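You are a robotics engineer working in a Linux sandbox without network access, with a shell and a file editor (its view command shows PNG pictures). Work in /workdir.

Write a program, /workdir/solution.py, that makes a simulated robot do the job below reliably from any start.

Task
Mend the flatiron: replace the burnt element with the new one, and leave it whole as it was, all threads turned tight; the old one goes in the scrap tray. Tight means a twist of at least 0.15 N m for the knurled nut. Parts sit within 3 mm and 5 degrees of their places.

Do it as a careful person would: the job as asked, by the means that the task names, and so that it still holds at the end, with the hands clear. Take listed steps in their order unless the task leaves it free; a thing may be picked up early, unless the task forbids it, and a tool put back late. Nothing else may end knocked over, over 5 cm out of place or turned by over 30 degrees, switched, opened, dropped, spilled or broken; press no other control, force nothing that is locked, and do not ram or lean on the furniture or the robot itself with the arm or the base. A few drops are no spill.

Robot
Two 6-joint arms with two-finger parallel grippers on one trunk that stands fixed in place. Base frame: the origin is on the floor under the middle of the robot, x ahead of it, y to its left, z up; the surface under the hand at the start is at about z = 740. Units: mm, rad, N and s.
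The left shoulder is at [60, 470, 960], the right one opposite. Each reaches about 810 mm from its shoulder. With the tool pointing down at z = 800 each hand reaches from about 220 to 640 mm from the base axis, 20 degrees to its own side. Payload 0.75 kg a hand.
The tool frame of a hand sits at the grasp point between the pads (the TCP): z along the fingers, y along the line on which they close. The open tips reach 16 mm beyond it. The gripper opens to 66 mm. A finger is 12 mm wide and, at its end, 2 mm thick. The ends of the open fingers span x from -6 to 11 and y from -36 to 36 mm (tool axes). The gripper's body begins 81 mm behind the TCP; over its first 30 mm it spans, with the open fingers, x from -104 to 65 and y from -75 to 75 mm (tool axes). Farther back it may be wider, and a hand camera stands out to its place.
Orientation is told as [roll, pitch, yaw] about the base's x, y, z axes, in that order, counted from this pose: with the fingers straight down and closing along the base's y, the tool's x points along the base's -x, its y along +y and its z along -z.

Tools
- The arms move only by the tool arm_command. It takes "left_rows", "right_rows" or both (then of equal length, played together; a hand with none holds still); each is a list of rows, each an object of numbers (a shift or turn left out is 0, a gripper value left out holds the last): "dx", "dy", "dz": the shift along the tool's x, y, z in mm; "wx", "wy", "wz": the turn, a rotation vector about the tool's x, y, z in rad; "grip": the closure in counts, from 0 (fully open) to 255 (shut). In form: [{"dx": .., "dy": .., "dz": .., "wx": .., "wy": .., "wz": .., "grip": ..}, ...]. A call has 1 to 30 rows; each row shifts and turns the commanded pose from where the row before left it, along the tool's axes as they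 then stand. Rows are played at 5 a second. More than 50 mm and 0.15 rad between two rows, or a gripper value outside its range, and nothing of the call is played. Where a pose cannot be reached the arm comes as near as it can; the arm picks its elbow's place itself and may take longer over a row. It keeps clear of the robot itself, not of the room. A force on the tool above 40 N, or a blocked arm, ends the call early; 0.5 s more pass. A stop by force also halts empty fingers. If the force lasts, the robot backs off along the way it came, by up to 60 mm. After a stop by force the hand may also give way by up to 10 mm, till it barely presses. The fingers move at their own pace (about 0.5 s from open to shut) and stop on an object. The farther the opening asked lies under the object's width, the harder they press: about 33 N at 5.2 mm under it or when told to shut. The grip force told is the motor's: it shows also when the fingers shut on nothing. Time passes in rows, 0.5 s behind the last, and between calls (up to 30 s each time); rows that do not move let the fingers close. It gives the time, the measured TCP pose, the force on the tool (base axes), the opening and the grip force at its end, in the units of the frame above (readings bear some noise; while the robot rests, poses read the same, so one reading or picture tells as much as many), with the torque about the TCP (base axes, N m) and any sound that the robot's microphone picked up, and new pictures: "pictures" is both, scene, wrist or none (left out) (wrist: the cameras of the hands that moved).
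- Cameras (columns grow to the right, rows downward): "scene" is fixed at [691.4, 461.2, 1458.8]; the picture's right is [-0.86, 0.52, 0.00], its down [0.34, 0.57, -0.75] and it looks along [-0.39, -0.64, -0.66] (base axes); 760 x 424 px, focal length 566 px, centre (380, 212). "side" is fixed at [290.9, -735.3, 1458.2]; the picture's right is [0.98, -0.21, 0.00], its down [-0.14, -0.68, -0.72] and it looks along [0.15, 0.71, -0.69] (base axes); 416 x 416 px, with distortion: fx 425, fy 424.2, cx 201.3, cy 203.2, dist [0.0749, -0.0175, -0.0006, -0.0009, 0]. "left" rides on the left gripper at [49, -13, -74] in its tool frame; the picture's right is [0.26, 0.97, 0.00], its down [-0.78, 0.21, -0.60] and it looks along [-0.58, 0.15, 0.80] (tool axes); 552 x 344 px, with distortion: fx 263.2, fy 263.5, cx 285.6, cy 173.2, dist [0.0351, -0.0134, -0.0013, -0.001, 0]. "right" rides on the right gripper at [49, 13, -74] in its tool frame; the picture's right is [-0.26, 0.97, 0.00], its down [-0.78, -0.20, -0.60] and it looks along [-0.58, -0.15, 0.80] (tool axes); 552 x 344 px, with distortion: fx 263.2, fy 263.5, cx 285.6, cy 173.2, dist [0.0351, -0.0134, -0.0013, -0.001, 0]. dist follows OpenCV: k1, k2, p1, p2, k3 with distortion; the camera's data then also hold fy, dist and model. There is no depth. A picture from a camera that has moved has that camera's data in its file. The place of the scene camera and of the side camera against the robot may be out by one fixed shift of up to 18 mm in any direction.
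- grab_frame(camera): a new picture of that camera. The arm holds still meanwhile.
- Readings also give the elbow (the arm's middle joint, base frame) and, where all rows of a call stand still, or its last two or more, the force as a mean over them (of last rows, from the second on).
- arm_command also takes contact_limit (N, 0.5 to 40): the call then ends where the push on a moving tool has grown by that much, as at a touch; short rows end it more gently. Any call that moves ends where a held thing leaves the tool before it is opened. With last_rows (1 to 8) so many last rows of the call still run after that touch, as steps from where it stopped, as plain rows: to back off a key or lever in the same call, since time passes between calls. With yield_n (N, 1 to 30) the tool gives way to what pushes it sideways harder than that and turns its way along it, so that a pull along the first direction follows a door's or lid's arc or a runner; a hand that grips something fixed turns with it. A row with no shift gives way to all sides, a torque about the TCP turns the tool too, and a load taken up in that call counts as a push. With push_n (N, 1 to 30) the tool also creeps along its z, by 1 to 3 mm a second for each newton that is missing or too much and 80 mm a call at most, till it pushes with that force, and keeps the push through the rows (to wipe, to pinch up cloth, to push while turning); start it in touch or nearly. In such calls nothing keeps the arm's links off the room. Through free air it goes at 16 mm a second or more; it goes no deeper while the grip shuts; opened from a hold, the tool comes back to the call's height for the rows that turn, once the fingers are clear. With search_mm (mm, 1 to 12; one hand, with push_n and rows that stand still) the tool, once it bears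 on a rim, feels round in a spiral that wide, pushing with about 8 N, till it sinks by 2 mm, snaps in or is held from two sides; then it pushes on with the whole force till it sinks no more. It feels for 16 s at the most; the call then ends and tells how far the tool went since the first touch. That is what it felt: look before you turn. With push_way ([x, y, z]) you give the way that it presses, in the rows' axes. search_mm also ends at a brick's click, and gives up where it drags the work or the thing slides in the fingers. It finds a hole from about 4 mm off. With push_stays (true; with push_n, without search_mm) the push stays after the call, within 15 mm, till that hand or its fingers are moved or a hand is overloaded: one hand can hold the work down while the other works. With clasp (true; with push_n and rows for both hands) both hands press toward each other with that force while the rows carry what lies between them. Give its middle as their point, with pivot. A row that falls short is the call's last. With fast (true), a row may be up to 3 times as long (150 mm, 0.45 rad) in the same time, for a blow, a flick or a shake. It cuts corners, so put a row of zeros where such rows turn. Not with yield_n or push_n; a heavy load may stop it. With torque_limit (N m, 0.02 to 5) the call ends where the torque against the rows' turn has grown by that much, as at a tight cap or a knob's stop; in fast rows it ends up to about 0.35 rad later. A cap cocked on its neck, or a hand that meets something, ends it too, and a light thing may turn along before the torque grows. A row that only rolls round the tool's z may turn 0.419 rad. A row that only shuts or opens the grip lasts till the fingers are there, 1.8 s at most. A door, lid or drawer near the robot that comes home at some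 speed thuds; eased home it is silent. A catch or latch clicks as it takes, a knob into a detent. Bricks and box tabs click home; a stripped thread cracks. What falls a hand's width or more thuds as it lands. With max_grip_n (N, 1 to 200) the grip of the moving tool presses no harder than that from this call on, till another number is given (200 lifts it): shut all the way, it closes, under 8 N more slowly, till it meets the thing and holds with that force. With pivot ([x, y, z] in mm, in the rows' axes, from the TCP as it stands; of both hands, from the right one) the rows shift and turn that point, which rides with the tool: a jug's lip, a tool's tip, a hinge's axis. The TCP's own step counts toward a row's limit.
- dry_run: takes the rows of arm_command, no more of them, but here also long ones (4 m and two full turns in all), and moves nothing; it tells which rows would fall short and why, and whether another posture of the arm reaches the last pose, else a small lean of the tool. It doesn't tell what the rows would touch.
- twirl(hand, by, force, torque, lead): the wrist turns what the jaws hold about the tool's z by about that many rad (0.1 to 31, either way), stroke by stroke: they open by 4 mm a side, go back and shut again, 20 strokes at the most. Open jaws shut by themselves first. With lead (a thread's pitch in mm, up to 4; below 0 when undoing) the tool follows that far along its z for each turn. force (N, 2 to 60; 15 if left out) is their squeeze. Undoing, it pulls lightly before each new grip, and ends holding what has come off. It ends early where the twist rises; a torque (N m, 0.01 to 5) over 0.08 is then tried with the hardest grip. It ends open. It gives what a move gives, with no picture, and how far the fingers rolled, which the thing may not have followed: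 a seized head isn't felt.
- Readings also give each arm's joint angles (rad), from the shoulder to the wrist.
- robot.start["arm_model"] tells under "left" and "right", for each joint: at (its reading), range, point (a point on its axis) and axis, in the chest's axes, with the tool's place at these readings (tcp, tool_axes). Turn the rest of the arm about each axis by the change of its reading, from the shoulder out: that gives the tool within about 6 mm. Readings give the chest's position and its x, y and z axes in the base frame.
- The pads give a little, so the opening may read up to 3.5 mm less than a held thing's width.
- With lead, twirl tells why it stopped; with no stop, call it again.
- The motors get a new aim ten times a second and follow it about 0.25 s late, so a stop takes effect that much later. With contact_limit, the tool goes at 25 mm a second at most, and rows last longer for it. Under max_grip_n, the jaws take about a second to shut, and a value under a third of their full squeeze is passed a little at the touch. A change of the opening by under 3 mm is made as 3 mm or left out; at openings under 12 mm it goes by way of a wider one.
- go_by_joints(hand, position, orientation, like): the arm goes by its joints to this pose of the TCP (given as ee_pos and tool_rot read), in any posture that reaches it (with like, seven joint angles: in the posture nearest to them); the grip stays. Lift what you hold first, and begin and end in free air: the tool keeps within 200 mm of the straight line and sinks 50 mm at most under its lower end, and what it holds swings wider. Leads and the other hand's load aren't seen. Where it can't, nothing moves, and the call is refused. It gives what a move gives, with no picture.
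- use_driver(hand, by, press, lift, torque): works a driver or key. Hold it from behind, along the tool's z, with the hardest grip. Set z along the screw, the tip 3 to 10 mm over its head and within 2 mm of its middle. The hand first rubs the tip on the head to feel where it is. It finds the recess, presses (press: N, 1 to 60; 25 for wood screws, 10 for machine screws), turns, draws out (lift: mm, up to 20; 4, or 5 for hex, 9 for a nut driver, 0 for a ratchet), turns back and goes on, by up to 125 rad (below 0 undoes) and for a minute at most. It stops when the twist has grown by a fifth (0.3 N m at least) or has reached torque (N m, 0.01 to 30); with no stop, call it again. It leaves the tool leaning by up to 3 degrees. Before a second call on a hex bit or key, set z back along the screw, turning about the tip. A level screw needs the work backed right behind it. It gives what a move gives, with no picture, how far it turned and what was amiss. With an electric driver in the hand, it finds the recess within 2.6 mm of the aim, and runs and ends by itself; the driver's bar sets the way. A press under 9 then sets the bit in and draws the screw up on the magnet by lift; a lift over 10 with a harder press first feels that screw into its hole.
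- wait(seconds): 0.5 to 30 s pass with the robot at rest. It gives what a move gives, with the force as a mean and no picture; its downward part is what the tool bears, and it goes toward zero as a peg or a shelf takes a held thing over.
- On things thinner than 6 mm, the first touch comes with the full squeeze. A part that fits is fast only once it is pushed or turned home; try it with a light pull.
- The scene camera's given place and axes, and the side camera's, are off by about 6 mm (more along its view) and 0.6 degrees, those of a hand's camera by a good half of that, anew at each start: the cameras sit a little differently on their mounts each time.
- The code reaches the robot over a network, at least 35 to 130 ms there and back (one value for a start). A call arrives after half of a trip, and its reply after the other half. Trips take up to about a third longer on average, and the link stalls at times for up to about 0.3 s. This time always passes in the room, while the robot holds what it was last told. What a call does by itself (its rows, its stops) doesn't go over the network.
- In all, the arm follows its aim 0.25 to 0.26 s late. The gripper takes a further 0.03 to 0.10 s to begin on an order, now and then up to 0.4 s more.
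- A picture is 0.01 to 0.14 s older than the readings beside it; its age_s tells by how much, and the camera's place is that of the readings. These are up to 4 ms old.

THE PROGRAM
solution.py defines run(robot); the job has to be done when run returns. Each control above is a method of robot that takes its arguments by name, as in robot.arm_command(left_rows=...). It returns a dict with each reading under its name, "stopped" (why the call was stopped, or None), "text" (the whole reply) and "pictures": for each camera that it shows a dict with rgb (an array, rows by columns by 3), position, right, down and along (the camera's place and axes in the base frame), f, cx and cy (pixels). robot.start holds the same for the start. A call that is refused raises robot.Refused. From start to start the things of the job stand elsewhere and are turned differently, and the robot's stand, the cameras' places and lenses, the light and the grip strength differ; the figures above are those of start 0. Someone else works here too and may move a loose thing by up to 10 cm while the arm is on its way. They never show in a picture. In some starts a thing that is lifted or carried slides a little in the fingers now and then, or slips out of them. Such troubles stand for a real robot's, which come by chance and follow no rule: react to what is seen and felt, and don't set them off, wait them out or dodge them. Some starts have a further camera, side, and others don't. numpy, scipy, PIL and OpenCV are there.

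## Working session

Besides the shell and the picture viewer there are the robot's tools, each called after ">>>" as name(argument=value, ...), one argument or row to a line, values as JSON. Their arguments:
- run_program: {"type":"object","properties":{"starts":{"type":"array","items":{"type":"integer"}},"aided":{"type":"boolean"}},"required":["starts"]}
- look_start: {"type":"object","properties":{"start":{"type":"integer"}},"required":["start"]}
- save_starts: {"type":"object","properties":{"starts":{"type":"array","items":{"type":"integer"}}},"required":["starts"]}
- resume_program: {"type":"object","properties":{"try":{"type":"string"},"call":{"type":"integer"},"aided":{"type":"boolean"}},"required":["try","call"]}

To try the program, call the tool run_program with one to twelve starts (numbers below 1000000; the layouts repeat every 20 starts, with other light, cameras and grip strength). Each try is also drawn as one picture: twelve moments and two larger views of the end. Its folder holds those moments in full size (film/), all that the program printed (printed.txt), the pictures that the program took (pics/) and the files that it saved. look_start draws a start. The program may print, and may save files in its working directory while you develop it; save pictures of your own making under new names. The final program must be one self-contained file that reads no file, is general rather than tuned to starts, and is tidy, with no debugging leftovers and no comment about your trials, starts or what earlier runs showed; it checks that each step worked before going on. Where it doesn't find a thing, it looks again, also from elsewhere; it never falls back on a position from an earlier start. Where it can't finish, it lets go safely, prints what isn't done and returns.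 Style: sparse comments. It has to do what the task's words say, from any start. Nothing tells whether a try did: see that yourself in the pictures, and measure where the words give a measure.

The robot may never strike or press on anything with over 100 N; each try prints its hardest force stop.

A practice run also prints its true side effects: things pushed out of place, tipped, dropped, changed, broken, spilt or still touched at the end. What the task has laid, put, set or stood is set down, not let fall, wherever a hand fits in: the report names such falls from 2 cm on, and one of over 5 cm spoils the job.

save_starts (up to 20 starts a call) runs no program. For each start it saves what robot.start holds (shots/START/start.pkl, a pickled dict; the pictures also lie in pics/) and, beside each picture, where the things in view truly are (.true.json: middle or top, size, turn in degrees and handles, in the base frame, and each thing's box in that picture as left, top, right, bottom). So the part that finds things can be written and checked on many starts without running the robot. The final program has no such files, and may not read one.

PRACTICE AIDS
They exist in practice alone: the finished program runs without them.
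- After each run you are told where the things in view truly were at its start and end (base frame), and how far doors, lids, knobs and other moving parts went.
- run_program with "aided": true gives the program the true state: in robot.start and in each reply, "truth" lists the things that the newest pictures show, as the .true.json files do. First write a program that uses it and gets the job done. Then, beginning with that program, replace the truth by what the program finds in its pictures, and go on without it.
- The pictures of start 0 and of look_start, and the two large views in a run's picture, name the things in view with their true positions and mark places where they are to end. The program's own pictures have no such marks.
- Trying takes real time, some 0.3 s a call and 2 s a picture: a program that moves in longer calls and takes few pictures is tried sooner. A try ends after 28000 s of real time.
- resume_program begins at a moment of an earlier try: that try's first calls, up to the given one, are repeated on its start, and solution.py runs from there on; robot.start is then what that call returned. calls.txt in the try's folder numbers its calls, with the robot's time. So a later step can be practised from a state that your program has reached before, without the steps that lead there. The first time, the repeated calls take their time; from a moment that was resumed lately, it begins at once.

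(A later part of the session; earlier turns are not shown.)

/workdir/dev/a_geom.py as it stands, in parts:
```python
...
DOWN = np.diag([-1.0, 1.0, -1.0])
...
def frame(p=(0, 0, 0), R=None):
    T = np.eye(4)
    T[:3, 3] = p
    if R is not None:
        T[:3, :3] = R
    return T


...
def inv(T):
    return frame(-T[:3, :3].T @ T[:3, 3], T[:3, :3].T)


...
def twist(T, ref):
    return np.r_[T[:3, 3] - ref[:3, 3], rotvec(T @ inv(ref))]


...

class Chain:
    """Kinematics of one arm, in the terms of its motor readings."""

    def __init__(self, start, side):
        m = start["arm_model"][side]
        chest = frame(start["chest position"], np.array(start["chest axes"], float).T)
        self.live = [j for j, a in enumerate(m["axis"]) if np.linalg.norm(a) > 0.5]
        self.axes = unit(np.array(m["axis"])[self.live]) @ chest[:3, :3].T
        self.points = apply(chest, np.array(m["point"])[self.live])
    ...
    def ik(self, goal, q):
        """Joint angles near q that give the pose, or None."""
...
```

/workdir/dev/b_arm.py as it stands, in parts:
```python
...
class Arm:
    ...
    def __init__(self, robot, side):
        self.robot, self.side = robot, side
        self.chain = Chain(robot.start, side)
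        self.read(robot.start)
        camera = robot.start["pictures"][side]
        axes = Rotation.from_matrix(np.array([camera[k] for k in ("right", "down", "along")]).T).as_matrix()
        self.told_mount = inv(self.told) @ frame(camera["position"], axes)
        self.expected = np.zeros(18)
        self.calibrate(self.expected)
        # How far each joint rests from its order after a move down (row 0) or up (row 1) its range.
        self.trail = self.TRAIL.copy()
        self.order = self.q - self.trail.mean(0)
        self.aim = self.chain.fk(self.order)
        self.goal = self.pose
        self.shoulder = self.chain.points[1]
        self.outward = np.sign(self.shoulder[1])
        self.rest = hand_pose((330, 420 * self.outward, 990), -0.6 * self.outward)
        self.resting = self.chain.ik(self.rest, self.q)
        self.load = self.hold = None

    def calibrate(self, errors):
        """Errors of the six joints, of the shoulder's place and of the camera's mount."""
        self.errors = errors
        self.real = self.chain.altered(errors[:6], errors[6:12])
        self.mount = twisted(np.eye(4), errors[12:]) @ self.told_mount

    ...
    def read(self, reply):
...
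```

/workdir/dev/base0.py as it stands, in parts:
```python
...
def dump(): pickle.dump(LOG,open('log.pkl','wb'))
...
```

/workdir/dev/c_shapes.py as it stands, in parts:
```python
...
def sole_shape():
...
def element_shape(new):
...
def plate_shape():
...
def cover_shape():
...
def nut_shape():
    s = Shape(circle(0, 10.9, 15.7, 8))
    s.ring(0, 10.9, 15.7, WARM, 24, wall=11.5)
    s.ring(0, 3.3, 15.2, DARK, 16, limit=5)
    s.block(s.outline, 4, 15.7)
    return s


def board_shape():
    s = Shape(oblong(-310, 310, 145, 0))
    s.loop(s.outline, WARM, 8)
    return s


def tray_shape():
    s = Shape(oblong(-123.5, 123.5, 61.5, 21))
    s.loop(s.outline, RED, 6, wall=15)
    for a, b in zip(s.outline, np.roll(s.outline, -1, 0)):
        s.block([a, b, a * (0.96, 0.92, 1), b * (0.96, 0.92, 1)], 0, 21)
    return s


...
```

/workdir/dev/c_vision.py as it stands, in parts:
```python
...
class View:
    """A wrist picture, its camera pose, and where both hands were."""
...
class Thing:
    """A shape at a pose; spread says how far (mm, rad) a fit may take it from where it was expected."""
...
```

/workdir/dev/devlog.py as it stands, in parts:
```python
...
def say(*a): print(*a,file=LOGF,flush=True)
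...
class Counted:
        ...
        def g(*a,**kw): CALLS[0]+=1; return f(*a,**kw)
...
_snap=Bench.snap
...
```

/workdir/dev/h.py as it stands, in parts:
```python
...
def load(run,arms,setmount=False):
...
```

```bash
cd /workdir && cat dev/d_bench.py dev/devlog.py dev/e10.py dev/mk.sh dev/h.py
```

```text
# ---------------------------------------------------------------- the bench

SURFACE = 740.0
EVERY_WAY = np.radians(np.arange(0, 360, 2.5))
RESTING = spread(5, 1.5, 0.3, 4)
# Survey of the left hand, mirrored for the right: x and y looked at, heading, pitch, roll.
SURVEY = ((440, 220, 0.5, 0.1, -0.25), (440, 100, -0.2, -0.15, 0.0), (450, 0, -0.8, 0.4, 0.0),
          (420, 60, -1.05, 0.1, 0.3), (400, -20, -1.7, 0.35, -0.2), (420, 150, -2.3, -0.1, 0.2),
          (420, 200, -1.5, 0.0, 0.0))


class Bench:
    """What is known of the things on the board, and the means to look at them and move among them."""

    def __init__(self, robot):
        self.robot = robot
        self.arms = [Arm(robot, "left"), Arm(robot, "right")]
        self.board, self.tray = Thing("board", board_shape()), Thing("scrap tray", tray_shape())
        self.sole, self.plate = Thing("sole", sole_shape()), Thing("pressure plate", plate_shape())
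        self.old, self.new = Thing("burnt element", element_shape(False)), Thing("new element", element_shape(True))
        self.cover = Thing("cover", cover_shape())
        self.nuts = [Thing(name, nut_shape()) for name in ("front nut", "rear nut")]

    @property
    def scene(self):
        things = [self.tray, self.sole, self.old, self.new, self.plate, self.cover, *self.nuts]
        return [thing for thing in things if thing.pose is not None]

    @property
    def floor(self):
        return SURFACE + 12 if self.board.pose is None else self.board.pose[2, 3]

    def other(self, arm):
        return self.arms[1 - self.arms.index(arm)]

    def sunk(self, pts, margin, but=None):
        """How far the deepest point lies under the top of the board or of a thing within margin of it."""
        depth = self.floor - pts[:, 2].min()
        for thing in self.scene:
            local = apply(inv(thing.pose), pts)
            for planes in thing.shape.solids if thing is not but else ():
                out = local @ planes[:, :3].T + planes[:, 3]
                over = out[:, np.abs(planes[:, 2]) < 0.9].max(1) < margin
                depth = max(depth, -out[over, planes[:, 2].argmax()].min(initial=1e3))
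        return depth

    def travel(self, arm, goal):
        """Goes up, across and down, so that the hand and its load pass over everything."""
        start, pts = arm.pose, hand_points(arm.width)
        if arm.load:
            pts = np.r_[pts, apply(arm.hold, level(arm.load.shape.points, 0))]
        way = [between(start, goal, s) for s in np.linspace(0, 1, 30)]
        top = self.sunk(np.concatenate([apply(T, pts) - UP * T[2, 3] for T in way]), 15, arm.load) + 12
        if not arm.load:
            top = max(top, self.floor + 116)
        up, over = (arm.eased(raised(T, top - T[2, 3])) if T[2, 3] < top - 1 else T for T in (start, goal))
        stops = [up, over, goal]
        q, p = arm.real.ik(up, arm.q), arm.real.ik(over, arm.resting)
        if q is not None and p is not None and abs(q[5] - p[5]) > 2:
            stops.insert(1, frame(between(up, over, 0.5)[:3, 3], arm.real.fk((q + p) / 2)[:3, :3]))
        for before, stop in zip([start] + stops, stops):
            if stop is not before and not arm.move(stop, 20 if arm.load else 35):
                raise Slip(f"the {arm.side} arm was stopped: {arm.reply['stopped']}")

    def make_way(self, arm):
        """Sends the other arm to its rest."""
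        other = self.other(arm)
        if apart(other.pose, other.rest)[0] > 60:
            self.travel(other, other.rest)

    def snap(self, arm):
        reply = self.robot.grab_frame(camera=arm.side)
        for hand in self.arms:
            hand.read(reply)
            if hand.load:
                hand.load.pose = hand.pose @ hand.hold
        return View(arm, reply["pictures"][arm.side], self.arms)

    @staticmethod
    def viewpoint(arm, point, distance, heading, pitch=0.0, roll=0.0):
        """The pose from which the camera sees the point just over the gap between the fingers."""
        T = hand_pose(point, heading, pitch, roll)
        return T @ frame(-arm.mount[:3, 3] - distance * unit((-0.45, 0.12 * arm.outward, 0.88)))

    def look(self, arm, point, distance, headings):
        """Pictures of a point, one for each heading from which the arm can see it."""
        views = []
        for heading in headings:
            poses = (self.viewpoint(arm, point, distance, heading, pitch) for pitch in np.arange(0, 0.9, 0.1))
            pose = next((T for T in (raised(T, max(0, self.floor + 116 - T[2, 3])) for T in poses)
                         if arm.reaches(T)), None)
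            if pose is not None:
                self.make_way(arm)
                self.travel(arm, pose)
                if arm.width < 60:
                    arm.grip(66)
                views.append(self.snap(arm))
        return views

    def search(self, thing, views, centre, radius, feet, yaws=EVERY_WAY, room=RESTING):
        """Sets the thing to the pose near centre that suits the pictures best, if any suits them well."""
        poses = [T for foot in feet for T in candidates(views, thing.shape, foot, centre, radius, yaws)]
        others = [other for other in self.scene if other is not thing]
        trials = [Thing(thing.name, thing.shape, T) for T in poses + [thing.pose] * (thing.pose is not None)]
        for trial in trials:
            adjust(views, {trial: room}, others, loose=STEADY)
        enough = min(0.4 * len(thing.shape.points), 90)
        trials = [t for t in trials if t.seen > enough and not any(
            o.shape.outline.shape == t.shape.outline.shape and apart(o.pose, t.pose)[0] < 1.5 for o in others)]
        best = max(trials, key=lambda trial: trial.score, default=None)
        if best is None or best.score < 0.5:
            return False
        thing.pose, thing.score = best.pose, best.score
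        return True

    def fit_camera(self, arm, views):
        """Finds the camera's place on the hand from the fingers, which alone stay sharp in the mean picture."""
        mean = copy.copy(views[0])
        mean.tones, mean.hands = np.mean([view.tones for view in views], 0), []
        tool = arm.real.fk(mean.q)
        tips = Thing("fingertips", fingertips_shape(), tool)
        adjust([mean], {tips: spread(5, 5, 0.35, 0.35)}, reaches=(30, 25, 20, 15, 12, 10, 8, 6, 5, 4, 3, 2, 2),
               loose=STEADY)
        if tips.score < 0.7:
            raise Trouble(f"the {arm.side} camera does not show its fingers")
        arm.expected[12:] = twist(inv(tips.pose) @ tool, np.eye(4))
        arm.calibrate(arm.expected.copy())

    def survey(self):
        """Calibrates both arms by what their cameras share, and finds everything."""
        views = []
        for arm in self.arms:
            self.make_way(arm)
            arm.grip(66)
            own, s = [], arm.outward
            for x, y, heading, pitch, roll in SURVEY:
                self.travel(arm, arm.eased(self.viewpoint(arm, (x, y * s, SURFACE), 320, heading * s, pitch, roll * s)))
                own.append(self.snap(arm))
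            self.fit_camera(arm, own)
            views += own
        adjust(views, {}, reaches=(60, 40, 25, 15, 10, 6, 4, 3, 2, 1.5), marks=Marks(views), arms=self.arms)
        if not any(self.search(self.cover, views, (450, 0), 300, [SURFACE + 22 + dz], room=spread(5, 8, 1, 4))
                   for dz in (0, 14, -14)):
            raise Trouble("the iron was not found")
        middle, floor, yaw = self.cover.pose[:3, 3], self.cover.pose[2, 3] - 10, yaw_of(self.cover.pose)
        for arm in self.arms[::-1]:
            views += self.look(arm, middle + UP * 30, 200, arm.bearing(middle) + arm.outward * np.array([0.6, -0.6]))
        self.search(self.board, views, middle, 130, [floor], [yaw], spread(10, 3, 1, 3))
        self.search(self.new, views, middle, 350, [floor + 10], room=spread(5, 5, 1, 4))
        self.search(self.tray, views, middle, 350, [floor], EVERY_WAY[:72], spread(5, 3, 1, 4))
        flats = [thing for thing in (self.board, self.cover, self.new) if thing.pose is not None]
        for thing in flats:
            thing.pose = flat(*thing.pose[:3, 3], yaw_of(thing.pose))
        adjust(views, {thing: spread(5, 5, 0.02, 2) for thing in flats}, self.scene, (6, 4, 3, 2, 2, 1.5, 1.5, 1.5),
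               Marks(views), self.arms)
        if self.board.pose is None:
            raise Trouble("the board was not found")
        self.sole.pose = raised(self.cover.pose, -10)
        for nut, x in zip(self.nuts, STUDS):
            nut.pose = self.cover.pose @ frame((x, 0, 32))
        return views


# ---- dev only
import pickle,time,os,traceback
np.set_printoptions(precision=2,suppress=True,linewidth=190)
LOGF=open('log.txt','w'); LOG=[]; T0=time.time(); CALLS=[0]; CUR={}
def say(*a): print(*a,file=LOGF,flush=True)
def pose6(T): return np.r_[T[:3,3],Rotation.from_matrix(T[:3,:3]).as_euler('xyz',degrees=True)] if T is not None else None
def truth(d,name): return [(x.get('centre'),x.get('yaw'),x.get('tilt')) for x in d.get('truth',[]) if x['name']==name]
def show(A,tag=''):
    e=A.pose[:3,3]-A.goal[:3,3]
    say(f'#{CALLS[0]} {time.time()-T0:.0f}s t={A.reply["t"]}',tag,A.side[0],'p',A.pose[:3,3].round(1),'e',e.round(1),np.degrees(rotvec(A.pose@inv(A.goal))).round(1),'F',A.force,'T',A.torque,'w',A.width,A.reply[A.side+'_grip_force'],A.reply['stopped'] or '', A.reply.get('sound') or '')
class Counted:
    def __init__(s,r): s.r=r; s.start=r.start; s.Refused=r.Refused
    def __getattr__(s,k):
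        f=getattr(s.r,k)
        def g(*a,**kw): CALLS[0]+=1; return f(*a,**kw)
        return g
_send=Arm.send
def send(self,rows,**o):
    d=_send(self,rows,**o); show(self,f'{len(rows)}r'); return d
Arm.send=send
_snap=Bench.snap
def snap(self,arm):
    v=_snap(self,arm); v.n=CALLS[0]; os.makedirs('v',exist_ok=True)
    pickle.dump(dict(side=arm.side,d=arm.reply,cal={a.side:(a.errors,a.expected,a.told_mount) for a in self.arms},poses={t.name:t.pose for t in self.scene+[self.board]}),open(f'v/{v.n:04d}.pkl','wb'))
    say(f'#{v.n} snap',arm.side); return v
Bench.snap=snap
_search=Bench.search
def search(self,thing,views,*a,**k):
    t=time.time(); old=thing.pose; ok=_search(self,thing,views,*a,**k)
    say('  search',thing.name,[v.n for v in views][-4:],ok,pose6(thing.pose),round(thing.score,2),'moved',None if old is None else twist(thing.pose,old)[:3].round(1),f'{time.time()-t:.1f}s'); return ok
Bench.search=search
def checkpoint(job,name):
    rs=[(x,x.robot) for x in [job,*job.arms]]
    for x,r in rs: x.robot=None
    st={k:v for k,v in job.__dict__.items()}
    def plain(o): return {k:(v.__dict__ if isinstance(v,Chain) else v.name if isinstance(v,Thing) else v) for k,v in o.__dict__.items() if k not in('shape','robot','reply')}
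    pickle.dump(dict(calls=CALLS[0],arms=[plain(a) for a in job.arms],things={t.name:plain(t) for t in job.scene+[job.board]}),open(f'ck_{name}.pkl','wb'))
    for x,r in rs: x.robot=r
    say(f'==== checkpoint {name} at call {CALLS[0]}, {time.time()-T0:.0f}s')
def restore(cls,robot,path):
    now=robot.start; robot.start=pickle.load(open('/workdir/shots/1/start.pkl','rb')); job=cls(robot); robot.start=now
    ck=pickle.load(open(path,'rb')); CALLS[0]=ck['calls']
    things={t.name:t for t in [job.board,job.tray,job.sole,job.old,job.new,job.plate,job.cover,*job.nuts]}
    for n,d in ck['things'].items(): things[n].__dict__.update(d)
    for a,d in zip(job.arms,ck['arms']):
        for k,v in d.items():
            if k in('chain','real'): c=copy.copy(a.chain); c.__dict__=dict(v); v=c
            if k=='load' and v: v=things[v]
            setattr(a,k,v)
        a.read(now)
    return job
def showcal(job):
    for a in job.arms: say('  cal',a.errors*([57.3]*6+([1]*3+[57.3]*3)*2))
def run(robot):
    B=Bench(Counted(robot))
    try:
        V=B.survey(); showcal(B); checkpoint(B,'survey')
        say('nudges',np.array([v.nudge for v in V]).std(0)*[1,1,1,57,57,57])
        for t in [B.board]+B.scene: say(t.name,pose6(t.pose),round(t.score,2))
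        for arm in B.arms:
            for t in (B.nuts[0],B.nuts[1]):
                p=t.pose[:3,3]; vs=B.look(arm,p+UP*15,140,arm.bearing(p)+np.array([-.5,.5]))
                for v in vs:
                    c=Thing('c',B.cover.shape,B.cover.pose); adjust([v],{c:spread(3,3,.05,.3)},B.nuts,loose=STEADY); say('check',arm.side,twist(c.pose,B.cover.pose)*[1,1,1,57,57,57],round(c.score,2),c.seen)
    except Exception: say(traceback.format_exc()); print('failed')
#!/bin/sh
cd /workdir; cat dev/a_geom.py dev/b_arm.py dev/c_shapes.py dev/c_vision.py dev/d_bench.py $(ls dev/f_job.py 2>/dev/null) dev/devlog.py "$@" > solution.py; python3 -m py_compile solution.py && wc -l solution.py
# offline harness: load logs into Views
import sys,pickle,copy,time
for f in ('a_geom','b_arm','c_shapes','c_vision','d_bench'): exec(open(f'/workdir/dev/{f}.py').read())
np.set_printoptions(precision=2,suppress=True,linewidth=170)
class FakeRobot:
    def __init__(s,st): s.start=pickle.load(open(f'/workdir/shots/{st%20}/start.pkl','rb'))
def cam_of(c): return frame(c['position'],Rotation.from_matrix(np.array([c['right'],c['down'],c['along']]).T).as_matrix())
def make_arms(st):
    r=FakeRobot(st); return {s:Arm(r,s) for s in('left','right')}
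def load(run,arms,setmount=False):
    V=[];ms={'left':[],'right':[]}
    for l in pickle.load(open(f'/workdir/runs/{run}/log.pkl','rb')):
        d=l['d']; s=l['side']
        if s not in d.get('pictures',{}): continue
        for a in arms.values(): a.read(d)
        v=View(arms[s],d['pictures'][s],arms.values()); v.tag=l.get('tag',''); v.truth=d.get('truth'); V.append(v)
        ms[s].append(inv(arms[s].told)@cam_of(d['pictures'][s]))
    if setmount:
      for s,m in ms.items():
        if m: arms[s].told_mount=frame(np.mean([x[:3,3] for x in m],0),Rotation.from_matrix([x[:3,:3] for x in m]).mean().as_matrix()); arms[s].calibrate(arms[s].errors)
    return V
def draw(v,things,s=2,reach=1.5,gam=.8):
    im=cv2.resize((255*(v.rgb[...,::-1]/255)**gam).astype(np.uint8),None,fx=s,fy=s,interpolation=cv2.INTER_CUBIC)
    for t in things:
        i,p,g,m,w=v.match(t,things,reach)
        if len(p)==0: continue
        for u,mm,ww in zip(v.project(p)[0],m,w):
            cv2.circle(im,tuple(((u+.5)*s*16-8).astype(int)),18,(0,255,0) if ww>.15 and abs(mm)<.9 else (0,0,255),-1,cv2.LINE_AA,4)
    return im
def sheet(ims,cols,f='/workdir/tmp/a.png'):
    ims=list(ims)
    while len(ims)%cols: ims.append(ims[0]*0)
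    cv2.imwrite(f,np.vstack([np.hstack(ims[i:i+cols]) for i in range(0,len(ims),cols)]))
def ortho(v,T,x0,x1,y0,y1,s=4,gam=.8):
    ys,xs=np.meshgrid(np.arange(y1,y0,-1/s),np.arange(x0,x1,1/s),indexing='ij'); P=apply(T,np.stack([xs,ys,xs*0],-1).reshape(-1,3))
    u,_,ok=v.project(P); u=u.reshape(*xs.shape,2).astype(np.float32)
    o=cv2.remap(v.rgb,u[...,0],u[...,1],cv2.INTER_CUBIC)[...,::-1].copy(); o[~ok.reshape(xs.shape)]=0
    return (255*(o/255)**gam).astype(np.uint8)
def ticks(o,x0,y1,s=4):
    for x in range(-400,800,10): cv2.line(o,(int((x-x0)*s),0),(int((x-x0)*s),14 if x%50==0 else 6),(0,255,0) if x else (0,0,255))
    for y in range(-400,800,10): cv2.line(o,(0,int((y1-y)*s)),(14 if y%50==0 else 6,int((y1-y)*s)),(0,255,0) if y else (0,0,255))
    return o
def calib(A,st,name='cal'):
    for s,(e,x,m) in pickle.load(open(f'/workdir/tmp/{name}{st}.pkl','rb')).items(): A[s].told_mount,A[s].expected=m,x; A[s].calibrate(e)
def savecal(A,st,name='cal'): pickle.dump({s:(a.errors,a.expected,a.told_mount) for s,a in A.items()},open(f'/workdir/tmp/{name}{st}.pkl','wb'))
def showcal(A):
    for a in A.values(): print('  ',a.errors*([57.3]*6+([1]*3+[57.3]*3)*2))
def fitshape(fn,p,sig,groups,reaches=(5,4,3,3,2,2,2,1.5,1.5,1.5),sp=None):
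    # groups: (views, thing, scene); fn(p) must keep its number of points
    p=np.array(p,float); p0=p.copy(); sig=np.broadcast_to(sig,p.shape); n=len(p); pri=[g[1].pose for g in groups]
    sps=[g[3] if len(g)>3 else sp if sp is not None else spread(3,.02,.01,1) for g in groups]
    for reach in reaches:
        S=fn(p); SS=[fn(p+.01*e) for e in np.eye(n)]; D=np.stack([(x.points-S.points)/.01 for x in SS],2); DR=np.stack([(abs(x.radius)-abs(S.radius))/.01 for x in SS],1)
        VV=list(dict.fromkeys(v for g in groups for v in g[0])); N=n+6*len(groups)+6*len(VV); H=np.zeros((N,N)); G=np.zeros(N); ms=[]
        for k,(vs,t,sc,*_) in enumerate(groups):
            t.shape=S
            for v in vs:
                i,pts,g,m,w=v.match(t,[t,*sc],reach)
                if not len(i): continue
                ms.append(m[w>.15]); w=w/(1+(m/(.4*reach))**2)**2/.36; J=np.zeros((len(i),N))
                J[:,:n]=np.einsum('ni,nip->np',g@t.pose[:3,:3],D[i])+DR[i]*np.linalg.norm(g,axis=1)[:,None]; J[:,n+6*k:n+6*k+6]=lever(g,pts,t.pose); a=n+6*len(groups)+6*VV.index(v); J[:,a:a+6]=-lever(g,pts,v.pose)
                H+=J.T*w@J; G+=J.T@(w*m)
        s=np.r_[sig,np.concatenate(sps),np.tile(VIEW_SPREAD*.6,len(VV))]; now=np.r_[p-p0,np.concatenate([twist(g[1].pose,q) for g,q in zip(groups,pri)]),np.concatenate([v.nudge for v in VV])]
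        C=np.linalg.inv(H+np.diag(s**-2.)); d=C@(G-now/s**2); p+=d[:n]
        for k,g in enumerate(groups): g[1].pose=twisted(g[1].pose,d[n+6*k:n+6*k+6])
        for k,v in enumerate(VV): a=n+6*len(groups)+6*k; v.nudge=v.nudge+d[a:a+6]
    print('p',p,'\n sd',np.sqrt(np.diag(C))[:n],'med',np.median(abs(np.concatenate(ms))))
    for g in groups: g[1].shape=fn(p); print('  pose',pose6(g[1].pose))
    return p
def pose6(T): return np.r_[T[:3,3],Rotation.from_matrix(T[:3,:3]).as_euler('xyz',degrees=True)]
def nline(S,a,b,tone,n,**k): S.line(a,b,tone,np.linalg.norm(np.subtract(a,b))/n,**k)
def nrod(S,a,b,r,tone,n,**k): S.rod(a,b,r,tone,np.linalg.norm(np.subtract(a,b))/n,**k)
XS=[-62,-22,2,28,54,80,105]; Y=-math.pi/2
def nboat(S,xs,ws,z,tone,n=4,nose=1,**k):
    for sg in(1,-1):
        for i in range(len(xs)-1):
            a,b=(xs[i],-sg*ws[i],z),(xs[i+1],-sg*ws[i+1],z); nline(S,*((a,b) if sg>0 else (b,a)),tone,n,**k)
    nline(S,(xs[0],ws[0],z),(xs[0],-ws[0],z),tone,16,**k)
    if nose: nline(S,(xs[-1],-ws[-1],z),(xs[-1],ws[-1],z),tone,nose,**k)
```

>>> run_program(
  starts=[100,105,107,109,112,115,101,103],
)

```text
start 100: the program ran to its end; ended at 5 s after 4 calls; force stops 0; side effects: none; picture: runs/015_start100/film.png
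truly, at the start (base frame, mm): new element middle [360.0, 106.0, 773.0], turned -90.0 degrees; iron cover middle [360.0, -138.0, 804.0], turned -90.0 degrees; knurled nut middle [360.0, -202.0, 802.0], turned -90.0 degrees; knurled nut middle [360.0, -47.0, 802.0], turned -90.0 degrees; scrap top [420.0, -343.0, 756.0], turned -90.0 degrees; sole plate middle [360.0, -138.0, 779.0], turned -90.0 degrees; iron repair board middle [420.0, -100.0, 751.0], turned -90.0 degrees; thread cop middle [390.0, 275.0, 775.0], turned -90.0 degrees; wedge pusher middle [472.0, 275.0, 791.0], turned -90.0 degrees; binding tape roll middle [308.0, 275.0, 750.0], turned -90.0 degrees; coil drift middle [532.0, 275.0, 803.0], turned -90.0 degrees; scrap tray middle [420.0, -343.0, 763.0], turned -90.0 degrees; tool stand middle [502.0, 275.0, 754.0], turned -90.0 degrees
truly, at the end (base frame, mm): new element middle [360.0, 106.0, 773.0], turned -90.0 degrees; iron cover middle [360.0, -138.0, 804.0], turned -90.0 degrees; knurled nut middle [360.0, -202.0, 802.0], turned -90.0 degrees; knurled nut middle [360.0, -47.0, 802.0], turned -90.0 degrees; scrap top [420.0, -343.0, 756.0], turned -90.0 degrees; thread cop middle [390.0, 275.0, 775.0], turned -90.0 degrees; binding tape roll middle [308.0, 275.0, 750.0], turned -90.0 degrees; wedge pusher middle [472.0, 275.0, 791.0], turned -90.0 degrees; coil drift middle [532.0, 275.0, 803.0], turned -90.0 degrees; scrap tray middle [420.0, -343.0, 763.0], turned -90.0 degrees; tool stand middle [502.0, 275.0, 754.0], turned -90.0 degrees; duster middle [403.0, 463.0, 771.0], its own corners [[386.0, 465.0, 751.0], [421.0, 377.0, 764.0], [403.0, 504.0, 767.0], [433.0, 563.0, 768.0]], 18% lying open; caddy middle [430.0, 450.0,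 790.0], turned -90.0 degrees; sole plate middle [360.0, -138.0, 779.0], turned -90.0 degrees; iron repair board middle [420.0, -100.0, 751.0], turned -90.0 degrees
failed

start 105: the program ran to its end; ended at 5 s after 4 calls; force stops 0; side effects: none; picture: runs/015_start105/film.png
truly, at the start (base frame, mm): new element middle [460.0, 206.0, 773.0], turned -90.0 degrees; iron cover middle [460.0, -38.0, 804.0], turned -90.0 degrees; knurled nut middle [460.0, -102.0, 802.0], turned -90.0 degrees; knurled nut middle [460.0, 53.0, 802.0], turned -90.0 degrees; scrap top [520.0, -243.0, 756.0], turned -90.0 degrees; scrap tray middle [520.0, -243.0, 763.0], turned -90.0 degrees; sole plate middle [460.0, -38.0, 779.0], turned -90.0 degrees; iron repair board middle [520.0, 0.0, 751.0], turned -90.0 degrees; binding tape roll middle [408.0, 375.0, 750.0], turned -90.0 degrees
truly, at the end (base frame, mm): new element middle [460.0, 206.0, 773.0], turned -90.0 degrees; iron cover middle [460.0, -38.0, 804.0], turned -90.0 degrees; knurled nut middle [460.0, -102.0, 802.0], turned -90.0 degrees; knurled nut middle [460.0, 53.0, 802.0], turned -90.0 degrees; scrap top [520.0, -243.0, 756.0], turned -90.0 degrees; binding tape roll middle [408.0, 375.0, 750.0], turned -90.0 degrees; thread cop middle [490.0, 375.0, 775.0], turned -90.0 degrees; sole plate middle [460.0, -38.0, 779.0], turned -90.0 degrees; wedge pusher middle [572.0, 375.0, 791.0], turned -90.0 degrees; iron repair board middle [520.0, 0.0, 751.0], turned -90.0 degrees; scrap tray middle [520.0, -243.0, 763.0], turned -90.0 degrees; coil drift middle [632.0, 375.0, 803.0], turned -90.0 degrees; tool stand middle [602.0, 375.0, 754.0], turned -90.0 degrees; duster middle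 [503.0, 563.0, 771.0], its own corners [[486.0, 565.0, 751.0], [521.0, 477.0, 764.0], [503.0, 604.0, 767.0], [533.0, 663.0, 768.0]], 18% lying open
failed

start 107: the program ran to its end; ended at 6 s after 4 calls; force stops 0; side effects: none; picture: runs/015_start107/film.png
truly, at the start (base frame, mm): new element middle [360.0, 256.0, 773.0], turned -90.0 degrees; iron cover middle [360.0, 12.0, 804.0], turned -90.0 degrees; knurled nut middle [360.0, -52.0, 802.0], turned -90.0 degrees; knurled nut middle [360.0, 103.0, 802.0], turned -90.0 degrees; scrap top [420.0, -193.0, 756.0], turned -90.0 degrees; scrap tray middle [420.0, -193.0, 763.0], turned -90.0 degrees; sole plate middle [360.0, 12.0, 779.0], turned -90.0 degrees; iron repair board middle [420.0, 50.0, 751.0], turned -90.0 degrees; thread cop middle [390.0, 425.0, 775.0], turned -90.0 degrees; wedge pusher middle [472.0, 425.0, 791.0], turned -90.0 degrees; binding tape roll middle [308.0, 425.0, 750.0], turned -90.0 degrees; coil drift middle [532.0, 425.0, 803.0], turned -90.0 degrees
truly, at the end (base frame, mm): new element middle [360.0, 256.0, 773.0], turned -90.0 degrees; iron cover middle [360.0, 12.0, 804.0], turned -90.0 degrees; knurled nut middle [360.0, -52.0, 802.0], turned -90.0 degrees; knurled nut middle [360.0, 103.0, 802.0], turned -90.0 degrees; scrap top [420.0, -193.0, 756.0], turned -90.0 degrees; sole plate middle [360.0, 12.0, 779.0], turned -90.0 degrees; iron repair board middle [420.0, 50.0, 751.0], turned -90.0 degrees; thread cop middle [390.0, 425.0, 775.0], turned -90.0 degrees; binding tape roll middle [308.0, 425.0, 750.0], turned -90.0 degrees; wedge pusher middle [472.0, 425.0, 791.0], turned -90.0 degrees; coil drift middle [532.0, 425.0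, 803.0], turned -90.0 degrees; scrap tray middle [420.0, -193.0, 763.0], turned -90.0 degrees; tool stand middle [502.0, 425.0, 754.0], turned -90.0 degrees; flatiron leaflet middle [713.0, 60.0, 873.0], turned -89.0 degrees
failed

start 109: the program ran to its end; ended at 5 s after 4 calls; force stops 0; side effects: none; picture: runs/015_start109/film.png
truly, at the start (base frame, mm): new element middle [410.0, 206.0, 773.0], turned -90.0 degrees; iron cover middle [410.0, -38.0, 804.0], turned -90.0 degrees; knurled nut middle [410.0, -102.0, 802.0], turned -90.0 degrees; knurled nut middle [410.0, 53.0, 802.0], turned -90.0 degrees; scrap top [470.0, -243.0, 756.0], turned -90.0 degrees; sole plate middle [410.0, -39.0, 779.0], turned -90.0 degrees; iron repair board middle [470.0, 0.0, 751.0], turned -90.0 degrees; thread cop middle [440.0, 375.0, 775.0], turned -90.0 degrees; binding tape roll middle [358.0, 375.0, 750.0], turned -90.0 degrees; scrap tray middle [470.0, -243.0, 763.0], turned -90.0 degrees; wedge pusher middle [522.0, 375.0, 791.0], turned -90.0 degrees; coil drift middle [582.0, 375.0, 803.0], turned -90.0 degrees; tool stand middle [552.0, 375.0, 754.0], turned -90.0 degrees
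truly, at the end (base frame, mm): new element middle [410.0, 206.0, 773.0], turned -90.0 degrees; iron cover middle [410.0, -38.0, 804.0], turned -90.0 degrees; knurled nut middle [410.0, -102.0, 802.0], turned -90.0 degrees; knurled nut middle [410.0, 53.0, 802.0], turned -90.0 degrees; scrap top [470.0, -243.0, 756.0], turned -90.0 degrees; binding tape roll middle [358.0, 375.0, 750.0], turned -90.0 degrees; thread cop middle [440.0, 375.0, 775.0], turned -90.0 degrees; sole plate middle [410.0, -39.0, 779.0], turned -90.0 degrees; wedge pusher middle [522.0, 375.0, 791.0], turned -90.0 degrees; iron repair board middle [470.0, 0.0, 751.0], turned -90.0 degrees; scrap tray middle [470.0, -243.0, 763.0], turned -90.0 degrees; coil drift middle [582.0, 375.0, 803.0], turned -90.0 degrees; tool stand middle [552.0, 375.0, 754.0], turned -90.0 degrees; duster middle [453.0, 563.0, 771.0], its own corners [[436.0, 565.0, 751.0], [471.0, 477.0, 764.0], [453.0, 604.0, 767.0], [483.0, 662.0, 768.0]], 18% lying open
failed

start 112: the program ran to its end; ended at 5 s after 4 calls; force stops 0; side effects: none; picture: runs/015_start112/film.png
truly, at the start (base frame, mm): new element middle [460.0, 106.0, 773.0], turned -90.0 degrees; iron cover middle [460.0, -138.0, 804.0], turned -90.0 degrees; knurled nut middle [460.0, -202.0, 802.0], turned -90.0 degrees; knurled nut middle [460.0, -47.0, 802.0], turned -90.0 degrees; scrap top [520.0, -343.0, 756.0], turned -90.0 degrees; scrap tray middle [520.0, -343.0, 763.0], turned -90.0 degrees; sole plate middle [460.0, -139.0, 779.0], turned -90.0 degrees; iron repair board middle [520.0, -100.0, 751.0], turned -90.0 degrees; binding tape roll middle [408.0, 275.0, 750.0], turned -90.0 degrees; thread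 cop middle [490.0, 275.0, 775.0], turned -90.0 degrees; wedge pusher middle [572.0, 275.0, 791.0], turned -90.0 degrees; flatiron leaflet middle [808.0, -119.0, 873.0], turned -96.0 degrees
truly, at the end (base frame, mm): new element middle [460.0, 106.0, 773.0], turned -90.0 degrees; iron cover middle [460.0, -138.0, 804.0], turned -90.0 degrees; knurled nut middle [460.0, -202.0, 802.0], turned -90.0 degrees; knurled nut middle [460.0, -47.0, 802.0], turned -90.0 degrees; scrap top [520.0, -343.0, 756.0], turned -90.0 degrees; binding tape roll middle [408.0, 275.0, 750.0], turned -90.0 degrees; thread cop middle [490.0, 275.0, 775.0], turned -90.0 degrees; wedge pusher middle [572.0, 275.0, 791.0], turned -90.0 degrees; scrap tray middle [520.0, -343.0, 763.0], turned -90.0 degrees; coil drift middle [632.0, 275.0, 803.0], turned -90.0 degrees; tool stand middle [602.0, 275.0, 754.0], turned -90.0 degrees; duster middle [503.0, 463.0, 771.0], its own corners [[486.0, 465.0, 751.0], [521.0, 377.0, 764.0], [503.0, 504.0, 767.0], [533.0, 562.0, 768.0]], 18% lying open; sole plate middle [460.0, -139.0, 779.0], turned -90.0 degrees; iron repair board middle [520.0, -100.0, 751.0], turned -90.0 degrees; caddy middle [530.0, 450.0, 790.0], turned -90.0 degrees
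failed

start 115: the program ran to its end; ended at 5 s after 4 calls; force stops 0; side effects: none; picture: runs/015_start115/film.png
truly, at the start (base frame, mm): new element middle [410.0, 156.0, 773.0], turned -90.0 degrees; iron cover middle [410.0, -88.0, 804.0], turned -90.0 degrees; knurled nut middle [410.0, -152.0, 802.0], turned -90.0 degrees; knurled nut middle [410.0, 3.0, 802.0], turned -90.0 degrees; scrap top [470.0, -293.0, 756.0], turned -90.0 degrees; scrap tray middle [470.0, -293.0, 763.0], turned -90.0 degrees; sole plate middle [410.0, -89.0, 779.0], turned -90.0 degrees; iron repair board middle [470.0, -50.0, 751.0], turned -90.0 degrees; binding tape roll middle [358.0, 325.0, 750.0], turned -90.0 degrees; thread cop middle [440.0, 325.0, 775.0], turned -90.0 degrees; wedge pusher middle [522.0, 325.0, 791.0], turned -90.0 degrees
truly, at the end (base frame, mm): new element middle [410.0, 156.0, 773.0], turned -90.0 degrees; iron cover middle [410.0, -88.0, 804.0], turned -90.0 degrees; knurled nut middle [410.0, -152.0, 802.0], turned -90.0 degrees; knurled nut middle [410.0, 3.0, 802.0], turned -90.0 degrees; scrap top [470.0, -293.0, 756.0], turned -90.0 degrees; binding tape roll middle [358.0, 325.0, 750.0], turned -90.0 degrees; thread cop middle [440.0, 325.0, 775.0], turned -90.0 degrees; wedge pusher middle [522.0, 325.0, 791.0], turned -90.0 degrees; scrap tray middle [470.0, -293.0, 763.0], turned -90.0 degrees; coil drift middle [582.0, 325.0, 803.0], turned -90.0 degrees; sole plate middle [410.0, -89.0, 779.0], turned -90.0 degrees; tool stand middle [552.0, 325.0, 754.0], turned -90.0 degrees; iron repair board middle [470.0, -50.0, 751.0], turned -90.0 degrees; duster middle [453.0, 513.0, 771.0], its own corners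 [[436.0, 515.0, 751.0], [471.0, 427.0, 764.0], [453.0, 554.0, 767.0], [483.0, 612.0, 768.0]], 18% lying open; caddy middle [480.0, 500.0, 790.0], turned -90.0 degrees
failed

start 101: the program ran to its end; ended at 6 s after 4 calls; force stops 0; side effects: none; picture: runs/015_start101/film.png
truly, at the start (base frame, mm): new element middle [360.0, 206.0, 773.0], turned -90.0 degrees; iron cover middle [360.0, -38.0, 804.0], turned -90.0 degrees; knurled nut middle [360.0, -102.0, 802.0], turned -90.0 degrees; knurled nut middle [360.0, 53.0, 802.0], turned -90.0 degrees; scrap top [420.0, -243.0, 756.0], turned -90.0 degrees; sole plate middle [360.0, -38.0, 779.0], turned -90.0 degrees; scrap tray middle [420.0, -243.0, 763.0], turned -90.0 degrees; iron repair board middle [420.0, 0.0, 751.0], turned -90.0 degrees; thread cop middle [390.0, 375.0, 775.0], turned -90.0 degrees; wedge pusher middle [472.0, 375.0, 791.0], turned -90.0 degrees; binding tape roll middle [308.0, 375.0, 750.0], turned -90.0 degrees; coil drift middle [532.0, 375.0, 803.0], turned -90.0 degrees; flatiron leaflet middle [713.0, 24.0, 873.0], turned -84.0 degrees; tool stand middle [502.0, 375.0, 754.0], turned -90.0 degrees
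truly, at the end (base frame, mm): new element middle [360.0, 206.0, 773.0], turned -90.0 degrees; iron cover middle [360.0, -38.0, 804.0], turned -90.0 degrees; knurled nut middle [360.0, -102.0, 802.0], turned -90.0 degrees; knurled nut middle [360.0, 53.0, 802.0], turned -90.0 degrees; scrap top [420.0, -243.0, 756.0], turned -90.0 degrees; thread cop middle [390.0, 375.0, 775.0], turned -90.0 degrees; binding tape roll middle [308.0, 375.0, 750.0], turned -90.0 degrees; wedge pusher middle [472.0, 375.0, 791.0], turned -90.0 degrees; sole plate middle [360.0, -38.0, 779.0], turned -90.0 degrees; iron repair board middle [420.0, 0.0, 751.0], turned -90.0 degrees; coil drift middle [532.0, 375.0, 803.0], turned -90.0 degrees; scrap tray middle [420.0, -243.0, 763.0], turned -90.0 degrees; tool stand middle [502.0, 375.0, 754.0], turned -90.0 degrees; duster middle [403.0, 563.0, 771.0], its own corners [[386.0, 565.0, 751.0], [421.0, 477.0, 764.0], [403.0, 604.0, 767.0], [433.0, 663.0, 768.0]], 18% lying open; flatiron leaflet middle [713.0, 24.0, 873.0], turned -84.0 degrees; caddy middle [430.0, 550.0, 790.0], turned -90.0 degrees
failed

start 103: the program ran to its end; ended at 6 s after 4 calls; force stops 0; side effects: none; picture: runs/015_start103/film.png
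truly, at the start (base frame, mm): new element middle [360.0, 206.0, 773.0], turned -90.0 degrees; iron cover middle [360.0, -38.0, 804.0], turned -90.0 degrees; knurled nut middle [360.0, -102.0, 802.0], turned -90.0 degrees; knurled nut middle [360.0, 53.0, 802.0], turned -90.0 degrees; scrap top [420.0, -243.0, 756.0], turned -90.0 degrees; sole plate middle [360.0, -39.0, 779.0], turned -90.0 degrees; iron repair board middle [420.0, 0.0, 751.0], turned -90.0 degrees; thread cop middle [390.0, 375.0, 775.0], turned -90.0 degrees; wedge pusher middle [472.0, 375.0, 791.0], turned -90.0 degrees; binding tape roll middle [308.0, 375.0, 750.0], turned -90.0 degrees; scrap tray middle [420.0, -243.0, 763.0], turned -90.0 degrees; coil drift middle [532.0, 375.0, 803.0], turned -90.0 degrees; tool stand middle [502.0, 375.0, 754.0], turned -90.0 degrees
truly, at the end (base frame, mm): new element middle [360.0, 206.0, 773.0], turned -90.0 degrees; iron cover middle [360.0, -38.0, 804.0], turned -90.0 degrees; knurled nut middle [360.0, -102.0, 802.0], turned -90.0 degrees; knurled nut middle [360.0, 53.0, 802.0], turned -90.0 degrees; scrap top [420.0, -243.0, 756.0], turned -90.0 degrees; thread cop middle [390.0, 375.0, 775.0], turned -90.0 degrees; binding tape roll middle [308.0, 375.0, 750.0], turned -90.0 degrees; wedge pusher middle [472.0, 375.0, 791.0], turned -90.0 degrees; sole plate middle [360.0, -39.0, 779.0], turned -90.0 degrees; iron repair board middle [420.0, 0.0, 751.0], turned -90.0 degrees; scrap tray middle [420.0, -243.0, 763.0], turned -90.0 degrees; coil drift middle [532.0, 375.0, 803.0], turned -90.0 degrees; tool stand middle [502.0, 375.0, 754.0], turned -90.0 degrees; duster middle [403.0, 563.0, 771.0], its own corners [[386.0, 565.0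, 751.0], [421.0, 477.0, 764.0], [403.0, 604.0, 767.0], [433.0, 662.0, 768.0]], 18% lying open; flatiron leaflet middle [685.0, -21.0, 873.0], turned -92.0 degrees; caddy middle [430.0, 550.0, 790.0], turned -90.0 degrees
failed
```

```bash
cd /workdir && cat runs/015_start100/log.txt; cat runs/015_start100/calls.txt
```

```text
#1 3s t=2.0 7r r p [ 329.9 -419.   991.7] e [-0.1  1.   1.7] [0.2 0.  0.1] F [4.2 1.9 0.2] T [-0.08  0.07  0.01] w 66.0 0.1  
#2 4s t=2.8 1r l p [351.6  11.5 993.9] e [ 0.1 -0.3 -0. ] [-0.  0.  0.] F [ 2.  -2.7  1.5] T [ 0.07  0.1  -0.03] w 66.0 0.0  
#3 7s t=4.9 7r l p [323.3 189.4 938.5] e [-1.6  0.5 -0.5] [-0.1  0.1 -0.3] F [ 2.5 -3.1 -0.2] T [0.1  0.09 0.  ] w 66.0 0.0  
Traceback (most recent call last):
  File "solution.py", line 982, in run
    V=B.survey(); showcal(B); checkpoint(B,'survey')
  File "solution.py", line 900, in survey
    own.append(self.snap(arm))
               ~~~~~~~~~^^^^^
  File "solution.py", line 948, in snap
    v=_snap(self,arm); v.n=CALLS[0]; os.makedirs('v',exist_ok=True)
  File "solution.py", line 836, in snap
    hand.read(reply)
    ~~~~~~~~~^^^^^^^
  File "solution.py", line 198, in read
    self.told = frame(get("ee_pos"), Rotation.from_euler("xyz", get("tool_rot")).as_matrix() @ DOWN)
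                      ~~~^^^^^^^^^^
  File "solution.py", line 197, in <lambda>
    get = lambda name: reply[f"{self.side}_{name}"]
                       ~~~~~^^^^^^^^^^^^^^^^^^^^^^^
KeyError: 'left_ee_pos'

1 2.0 s arm_command
2 2.8 s arm_command
3 4.9 s arm_command
4 5.0 s grab_frame
```

```bash
cd /workdir && cat runs/015_start100/pics/*.json | head -60; ls runs/015_start100/pics; python3 -c "
import pickle
L=pickle.load(open('runs/014_start1/log.pkl','rb'))
d=L[-1]['d']; print({k:v for k,v in d.items() if k not in('pictures','truth','text')}); 
for s,p in d['pictures'].items(): print(s,{k:v for k,v in p.items() if k!='rgb'})
"
```

```text
{"position": [303.0, -2.7, 1067.1], "right": [-0.2506, 0.9679, 0.0174], "down": [0.7837, 0.1923, 0.5907], "along": [0.5683, 0.1616, -0.8067], "f": 263.2, "cx": 285.6, "cy": 173.2, "fy": 263.5, "dist": [0.0351, -0.0134, -0.0013, -0.001, 0], "model": "radial", "age_s": 0.037}{"position": [286.5, -238.4, 1189.0], "right": [0.2536, 0.9672, -0.0129], "down": [0.7836, -0.1976, 0.589], "along": [0.5671, -0.1594, -0.8081], "f": 263.2, "cx": 285.6, "cy": 173.2, "fy": 263.5, "dist": [0.0351, -0.0134, -0.0013, -0.001, 0], "model": "radial", "age_s": 0.044}{"position": [113.1, -718.0, 1425.2], "right": [0.8318, -0.5551, 0.0], "down": [-0.3844, -0.576, -0.7214], "along": [0.4004, 0.6001, -0.6925], "f": 582.5, "cx": 380.0, "cy": 212.0, "age_s": 0.026}{"position": [-298.9, 581.3, 1633.9], "right": [-0.757, -0.6535, 0.0], "down": [-0.4102, 0.4752, -0.7784], "along": [0.5087, -0.5892, -0.6278], "f": 567.0, "cx": 201.3, "cy": 203.2, "fy": 565.9, "dist": [0.0749, -0.0175, -0.0006, -0.0009, 0], "model": "radial", "age_s": 0.018}{"position": [271.7, 166.8, 1007.4], "right": [-0.6492, 0.7141, -0.2617], "down": [0.4692, 0.647, 0.6011], "along": [0.5986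, 0.2674, -0.7551], "f": 263.2, "cx": 285.6, "cy": 173.2, "fy": 263.5, "dist": [0.0351, -0.0134, -0.0013, -0.001, 0], "model": "radial", "age_s": 0.045}000_left.json
000_left.png
000_right.json
000_right.png
000_scene.json
000_scene.png
000_side.json
000_side.png
004_left.json
004_left.png
{'stopped': None, 't': 570.2, 'left_ee_pos': [359.9, 12.9, 846.5], 'left_tool_rot': [-0.023, -0.182, -1.556], 'left_force': [4.2, -3.6, -6.4], 'left_mean force': [3.77, -3.96, -7.12], 'left_torque': [0.46, 0.07, 0.04], 'left_gripper_width': 16.7, 'left_grip_force': 33.0, 'left_joint angles': [0.946, 0.703, 0.0, 1.236, 0.14, 1.073, -0.67], 'left_elbow': [199.8, 275.9, 1150.0], 'right_ee_pos': [316.1, -93.6, 858.0], 'right_tool_rot': [0.069, -0.464, 0.621], 'right_force': [0.0, 0.1, 7.2], 'right_mean force': [-0.19, 0.52, 7.27], 'right_torque': [0.16, -0.16, -0.08], 'right_gripper_width': 65.6, 'right_grip_force': 0.1, 'right_joint angles': [1.023, 0.279, 0.0, 2.004, -0.274, 0.417, 0.611], 'right_elbow': [133.0, -350.8, 1232.0], "right joints allow a turn about the tool's z of": [2.443, -3.665], 'chest position': [0.0, -0.1, 960.0], 'chest axes': [[1.0, 0.0, 0.0], [0.0, 1.0, 0.0], [0.0, 0.0, 1.0]], 'stops so far': '1, the hardest at 45 N'}
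right {'position': array([ 248.7, -132.7,  904. ]), 'right': array([-0.3991,  0.8999,  0.176 ]), 'down': array([0.4965, 0.0507, 0.8665]), 'along': array([ 0.7709,  0.4332, -0.467 ]), 'f': 263.2, 'cx': 285.6, 'cy': 173.2, 'fy': 263.5, 'dist': array([ 0.0351, -0.0134, -0.0013, -0.001 ,  0.    ]), 'model': 'radial', 'age_s': 0.017}
```

```bash
cd /workdir && python3 - <<'E'
import re
s=open('dev/b_arm.py').read()
s=s.replace('''        camera = robot.start["pictures"][side]
        axes = Rotation.from_matrix(np.array([camera[k] for k in ("right", "down", "along")]).T).as_matrix()
        self.told_mount = inv(self.told) @ frame(camera["position"], axes)
''','''        self.told_mount = inv(self.told) @ camera_pose(robot.start["pictures"][side])
''')
s=s.replace('''        self.told = frame(get("ee_pos"), Rotation.from_euler("xyz", get("tool_rot")).as_matrix() @ DOWN)
        angles = np.array(get("joint angles"))[self.chain.live]
        q = self.chain.ik(self.told, angles)
        self.q = angles if q is None else q
        self.force, self.torque = np.array(get("force")), np.array(get("torque"))
        self.width = get("gripper_width")
''','''        self.q = np.array(get("joint angles"))[self.chain.live]
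        self.tell(frame(get("ee_pos"), Rotation.from_euler("xyz", get("tool_rot")).as_matrix() @ DOWN))
        self.force, self.torque = np.array(get("force")), np.array(get("torque"))
        self.width = get("gripper_width")

    def tell(self, pose):
        q = self.chain.ik(pose, self.q)
        self.told, self.q = pose, self.q if q is None else q
        if self.load:
            self.load.pose = self.pose @ self.hold
''')
s=s.replace('''        self.chain = Chain(robot.start, side)
        self.read''','''        self.chain, self.load, self.hold = Chain(robot.start, side), None, None
        self.read''').replace('''        self.load = self.hold = None
''','')
open('dev/b_arm.py','w').write(s)
s=open('dev/a_geom.py').read()
s=s.replace('''class Chain:''','''def camera_pose(picture):
    axes = np.array([picture[k] for k in ("right", "down", "along")]).T
    return frame(picture["position"], Rotation.from_matrix(axes).as_matrix())


class Chain:''')
open('dev/a_geom.py','w').write(s)
s=open('dev/d_bench.py').read()
a=s.index('        reply = self.robot.grab_frame'); b=s.index('    @staticmethod\n    def viewpoint')
s=s[:a]+'''        picture = self.robot.grab_frame(camera=arm.side)["pictures"][arm.side]
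        arm.tell(camera_pose(picture) @ inv(arm.told_mount))
        return View(arm, picture, self.arms)

'''+s[b:]
open('dev/d_bench.py','w').write(s)
s=open('dev/devlog.py').read()
s=s.replace('''    v=_snap(self,arm); v.n=CALLS[0]; os.makedirs('v',exist_ok=True)
    pickle.dump(dict(side=arm.side,d=arm.reply,cal=''','''    before=arm.pose; v=_snap(self,arm); v.n=CALLS[0]; os.makedirs('v',exist_ok=True)
    pickle.dump(dict(side=arm.side,pic=dict(rgb=v.rgb,f=v.focal[0],fy=v.focal[1],cx=v.centre[0]+.5,cy=v.centre[1]+.5,dist=v.dist),hands={a.side:(a.q,a.width,a.load and a.load.name,a.hold) for a in self.arms},truth=LAST[0].get('truth'),cal=''')
s=s.replace("say(f'#{v.n} snap',arm.side); return v","say(f'#{v.n} snap',arm.side,twist(arm.pose,before)[:3].round(1)); return v")
s=s.replace("def g(*a,**kw): CALLS[0]+=1; return f(*a,**kw)","def g(*a,**kw): CALLS[0]+=1; LAST[0]=f(*a,**kw); return LAST[0]").replace("CUR={}","LAST=[{}]")
open('dev/devlog.py','w').write(s)
open('dev/h.py','a').write('''
def loadv(run,A,ns=None,cal=True):
    import glob
    V=[]
    for f in sorted(glob.glob(f'/workdir/runs/{run}/v/*.pkl')):
        n=int(f[-8:-4])
        if ns is not None and n not in ns: continue
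        d=pickle.load(open(f,'rb'))
        for s,a in A.items():
            a.q,a.width=d['hands'][s][:2]
            if cal: e,x,m=d['cal'][s]; a.told_mount,a.expected=m,x; a.calibrate(e)
        v=View(A[d['side']],d['pic'],A.values()); v.n=n; v.poses=d['poses']; v.truth=d['truth']; v.hs=d['hands']; V.append(v)
    return V
SH={'board':board_shape(),'scrap tray':tray_shape(),'sole':sole_shape(),'pressure plate':plate_shape(),'burnt element':element_shape(False),'new element':element_shape(True),'cover':cover_shape(),'front nut':nut_shape(),'rear nut':nut_shape()}
def things_of(v): return {n:Thing(n,SH[n],T) for n,T in v.poses.items() if T is not None}
def label(im,t): cv2.putText(im,str(t),(4,16),0,.55,(0,255,255),2); return im
''')
E
dev/mk.sh dev/e10.py
```

```text
993 solution.py
```

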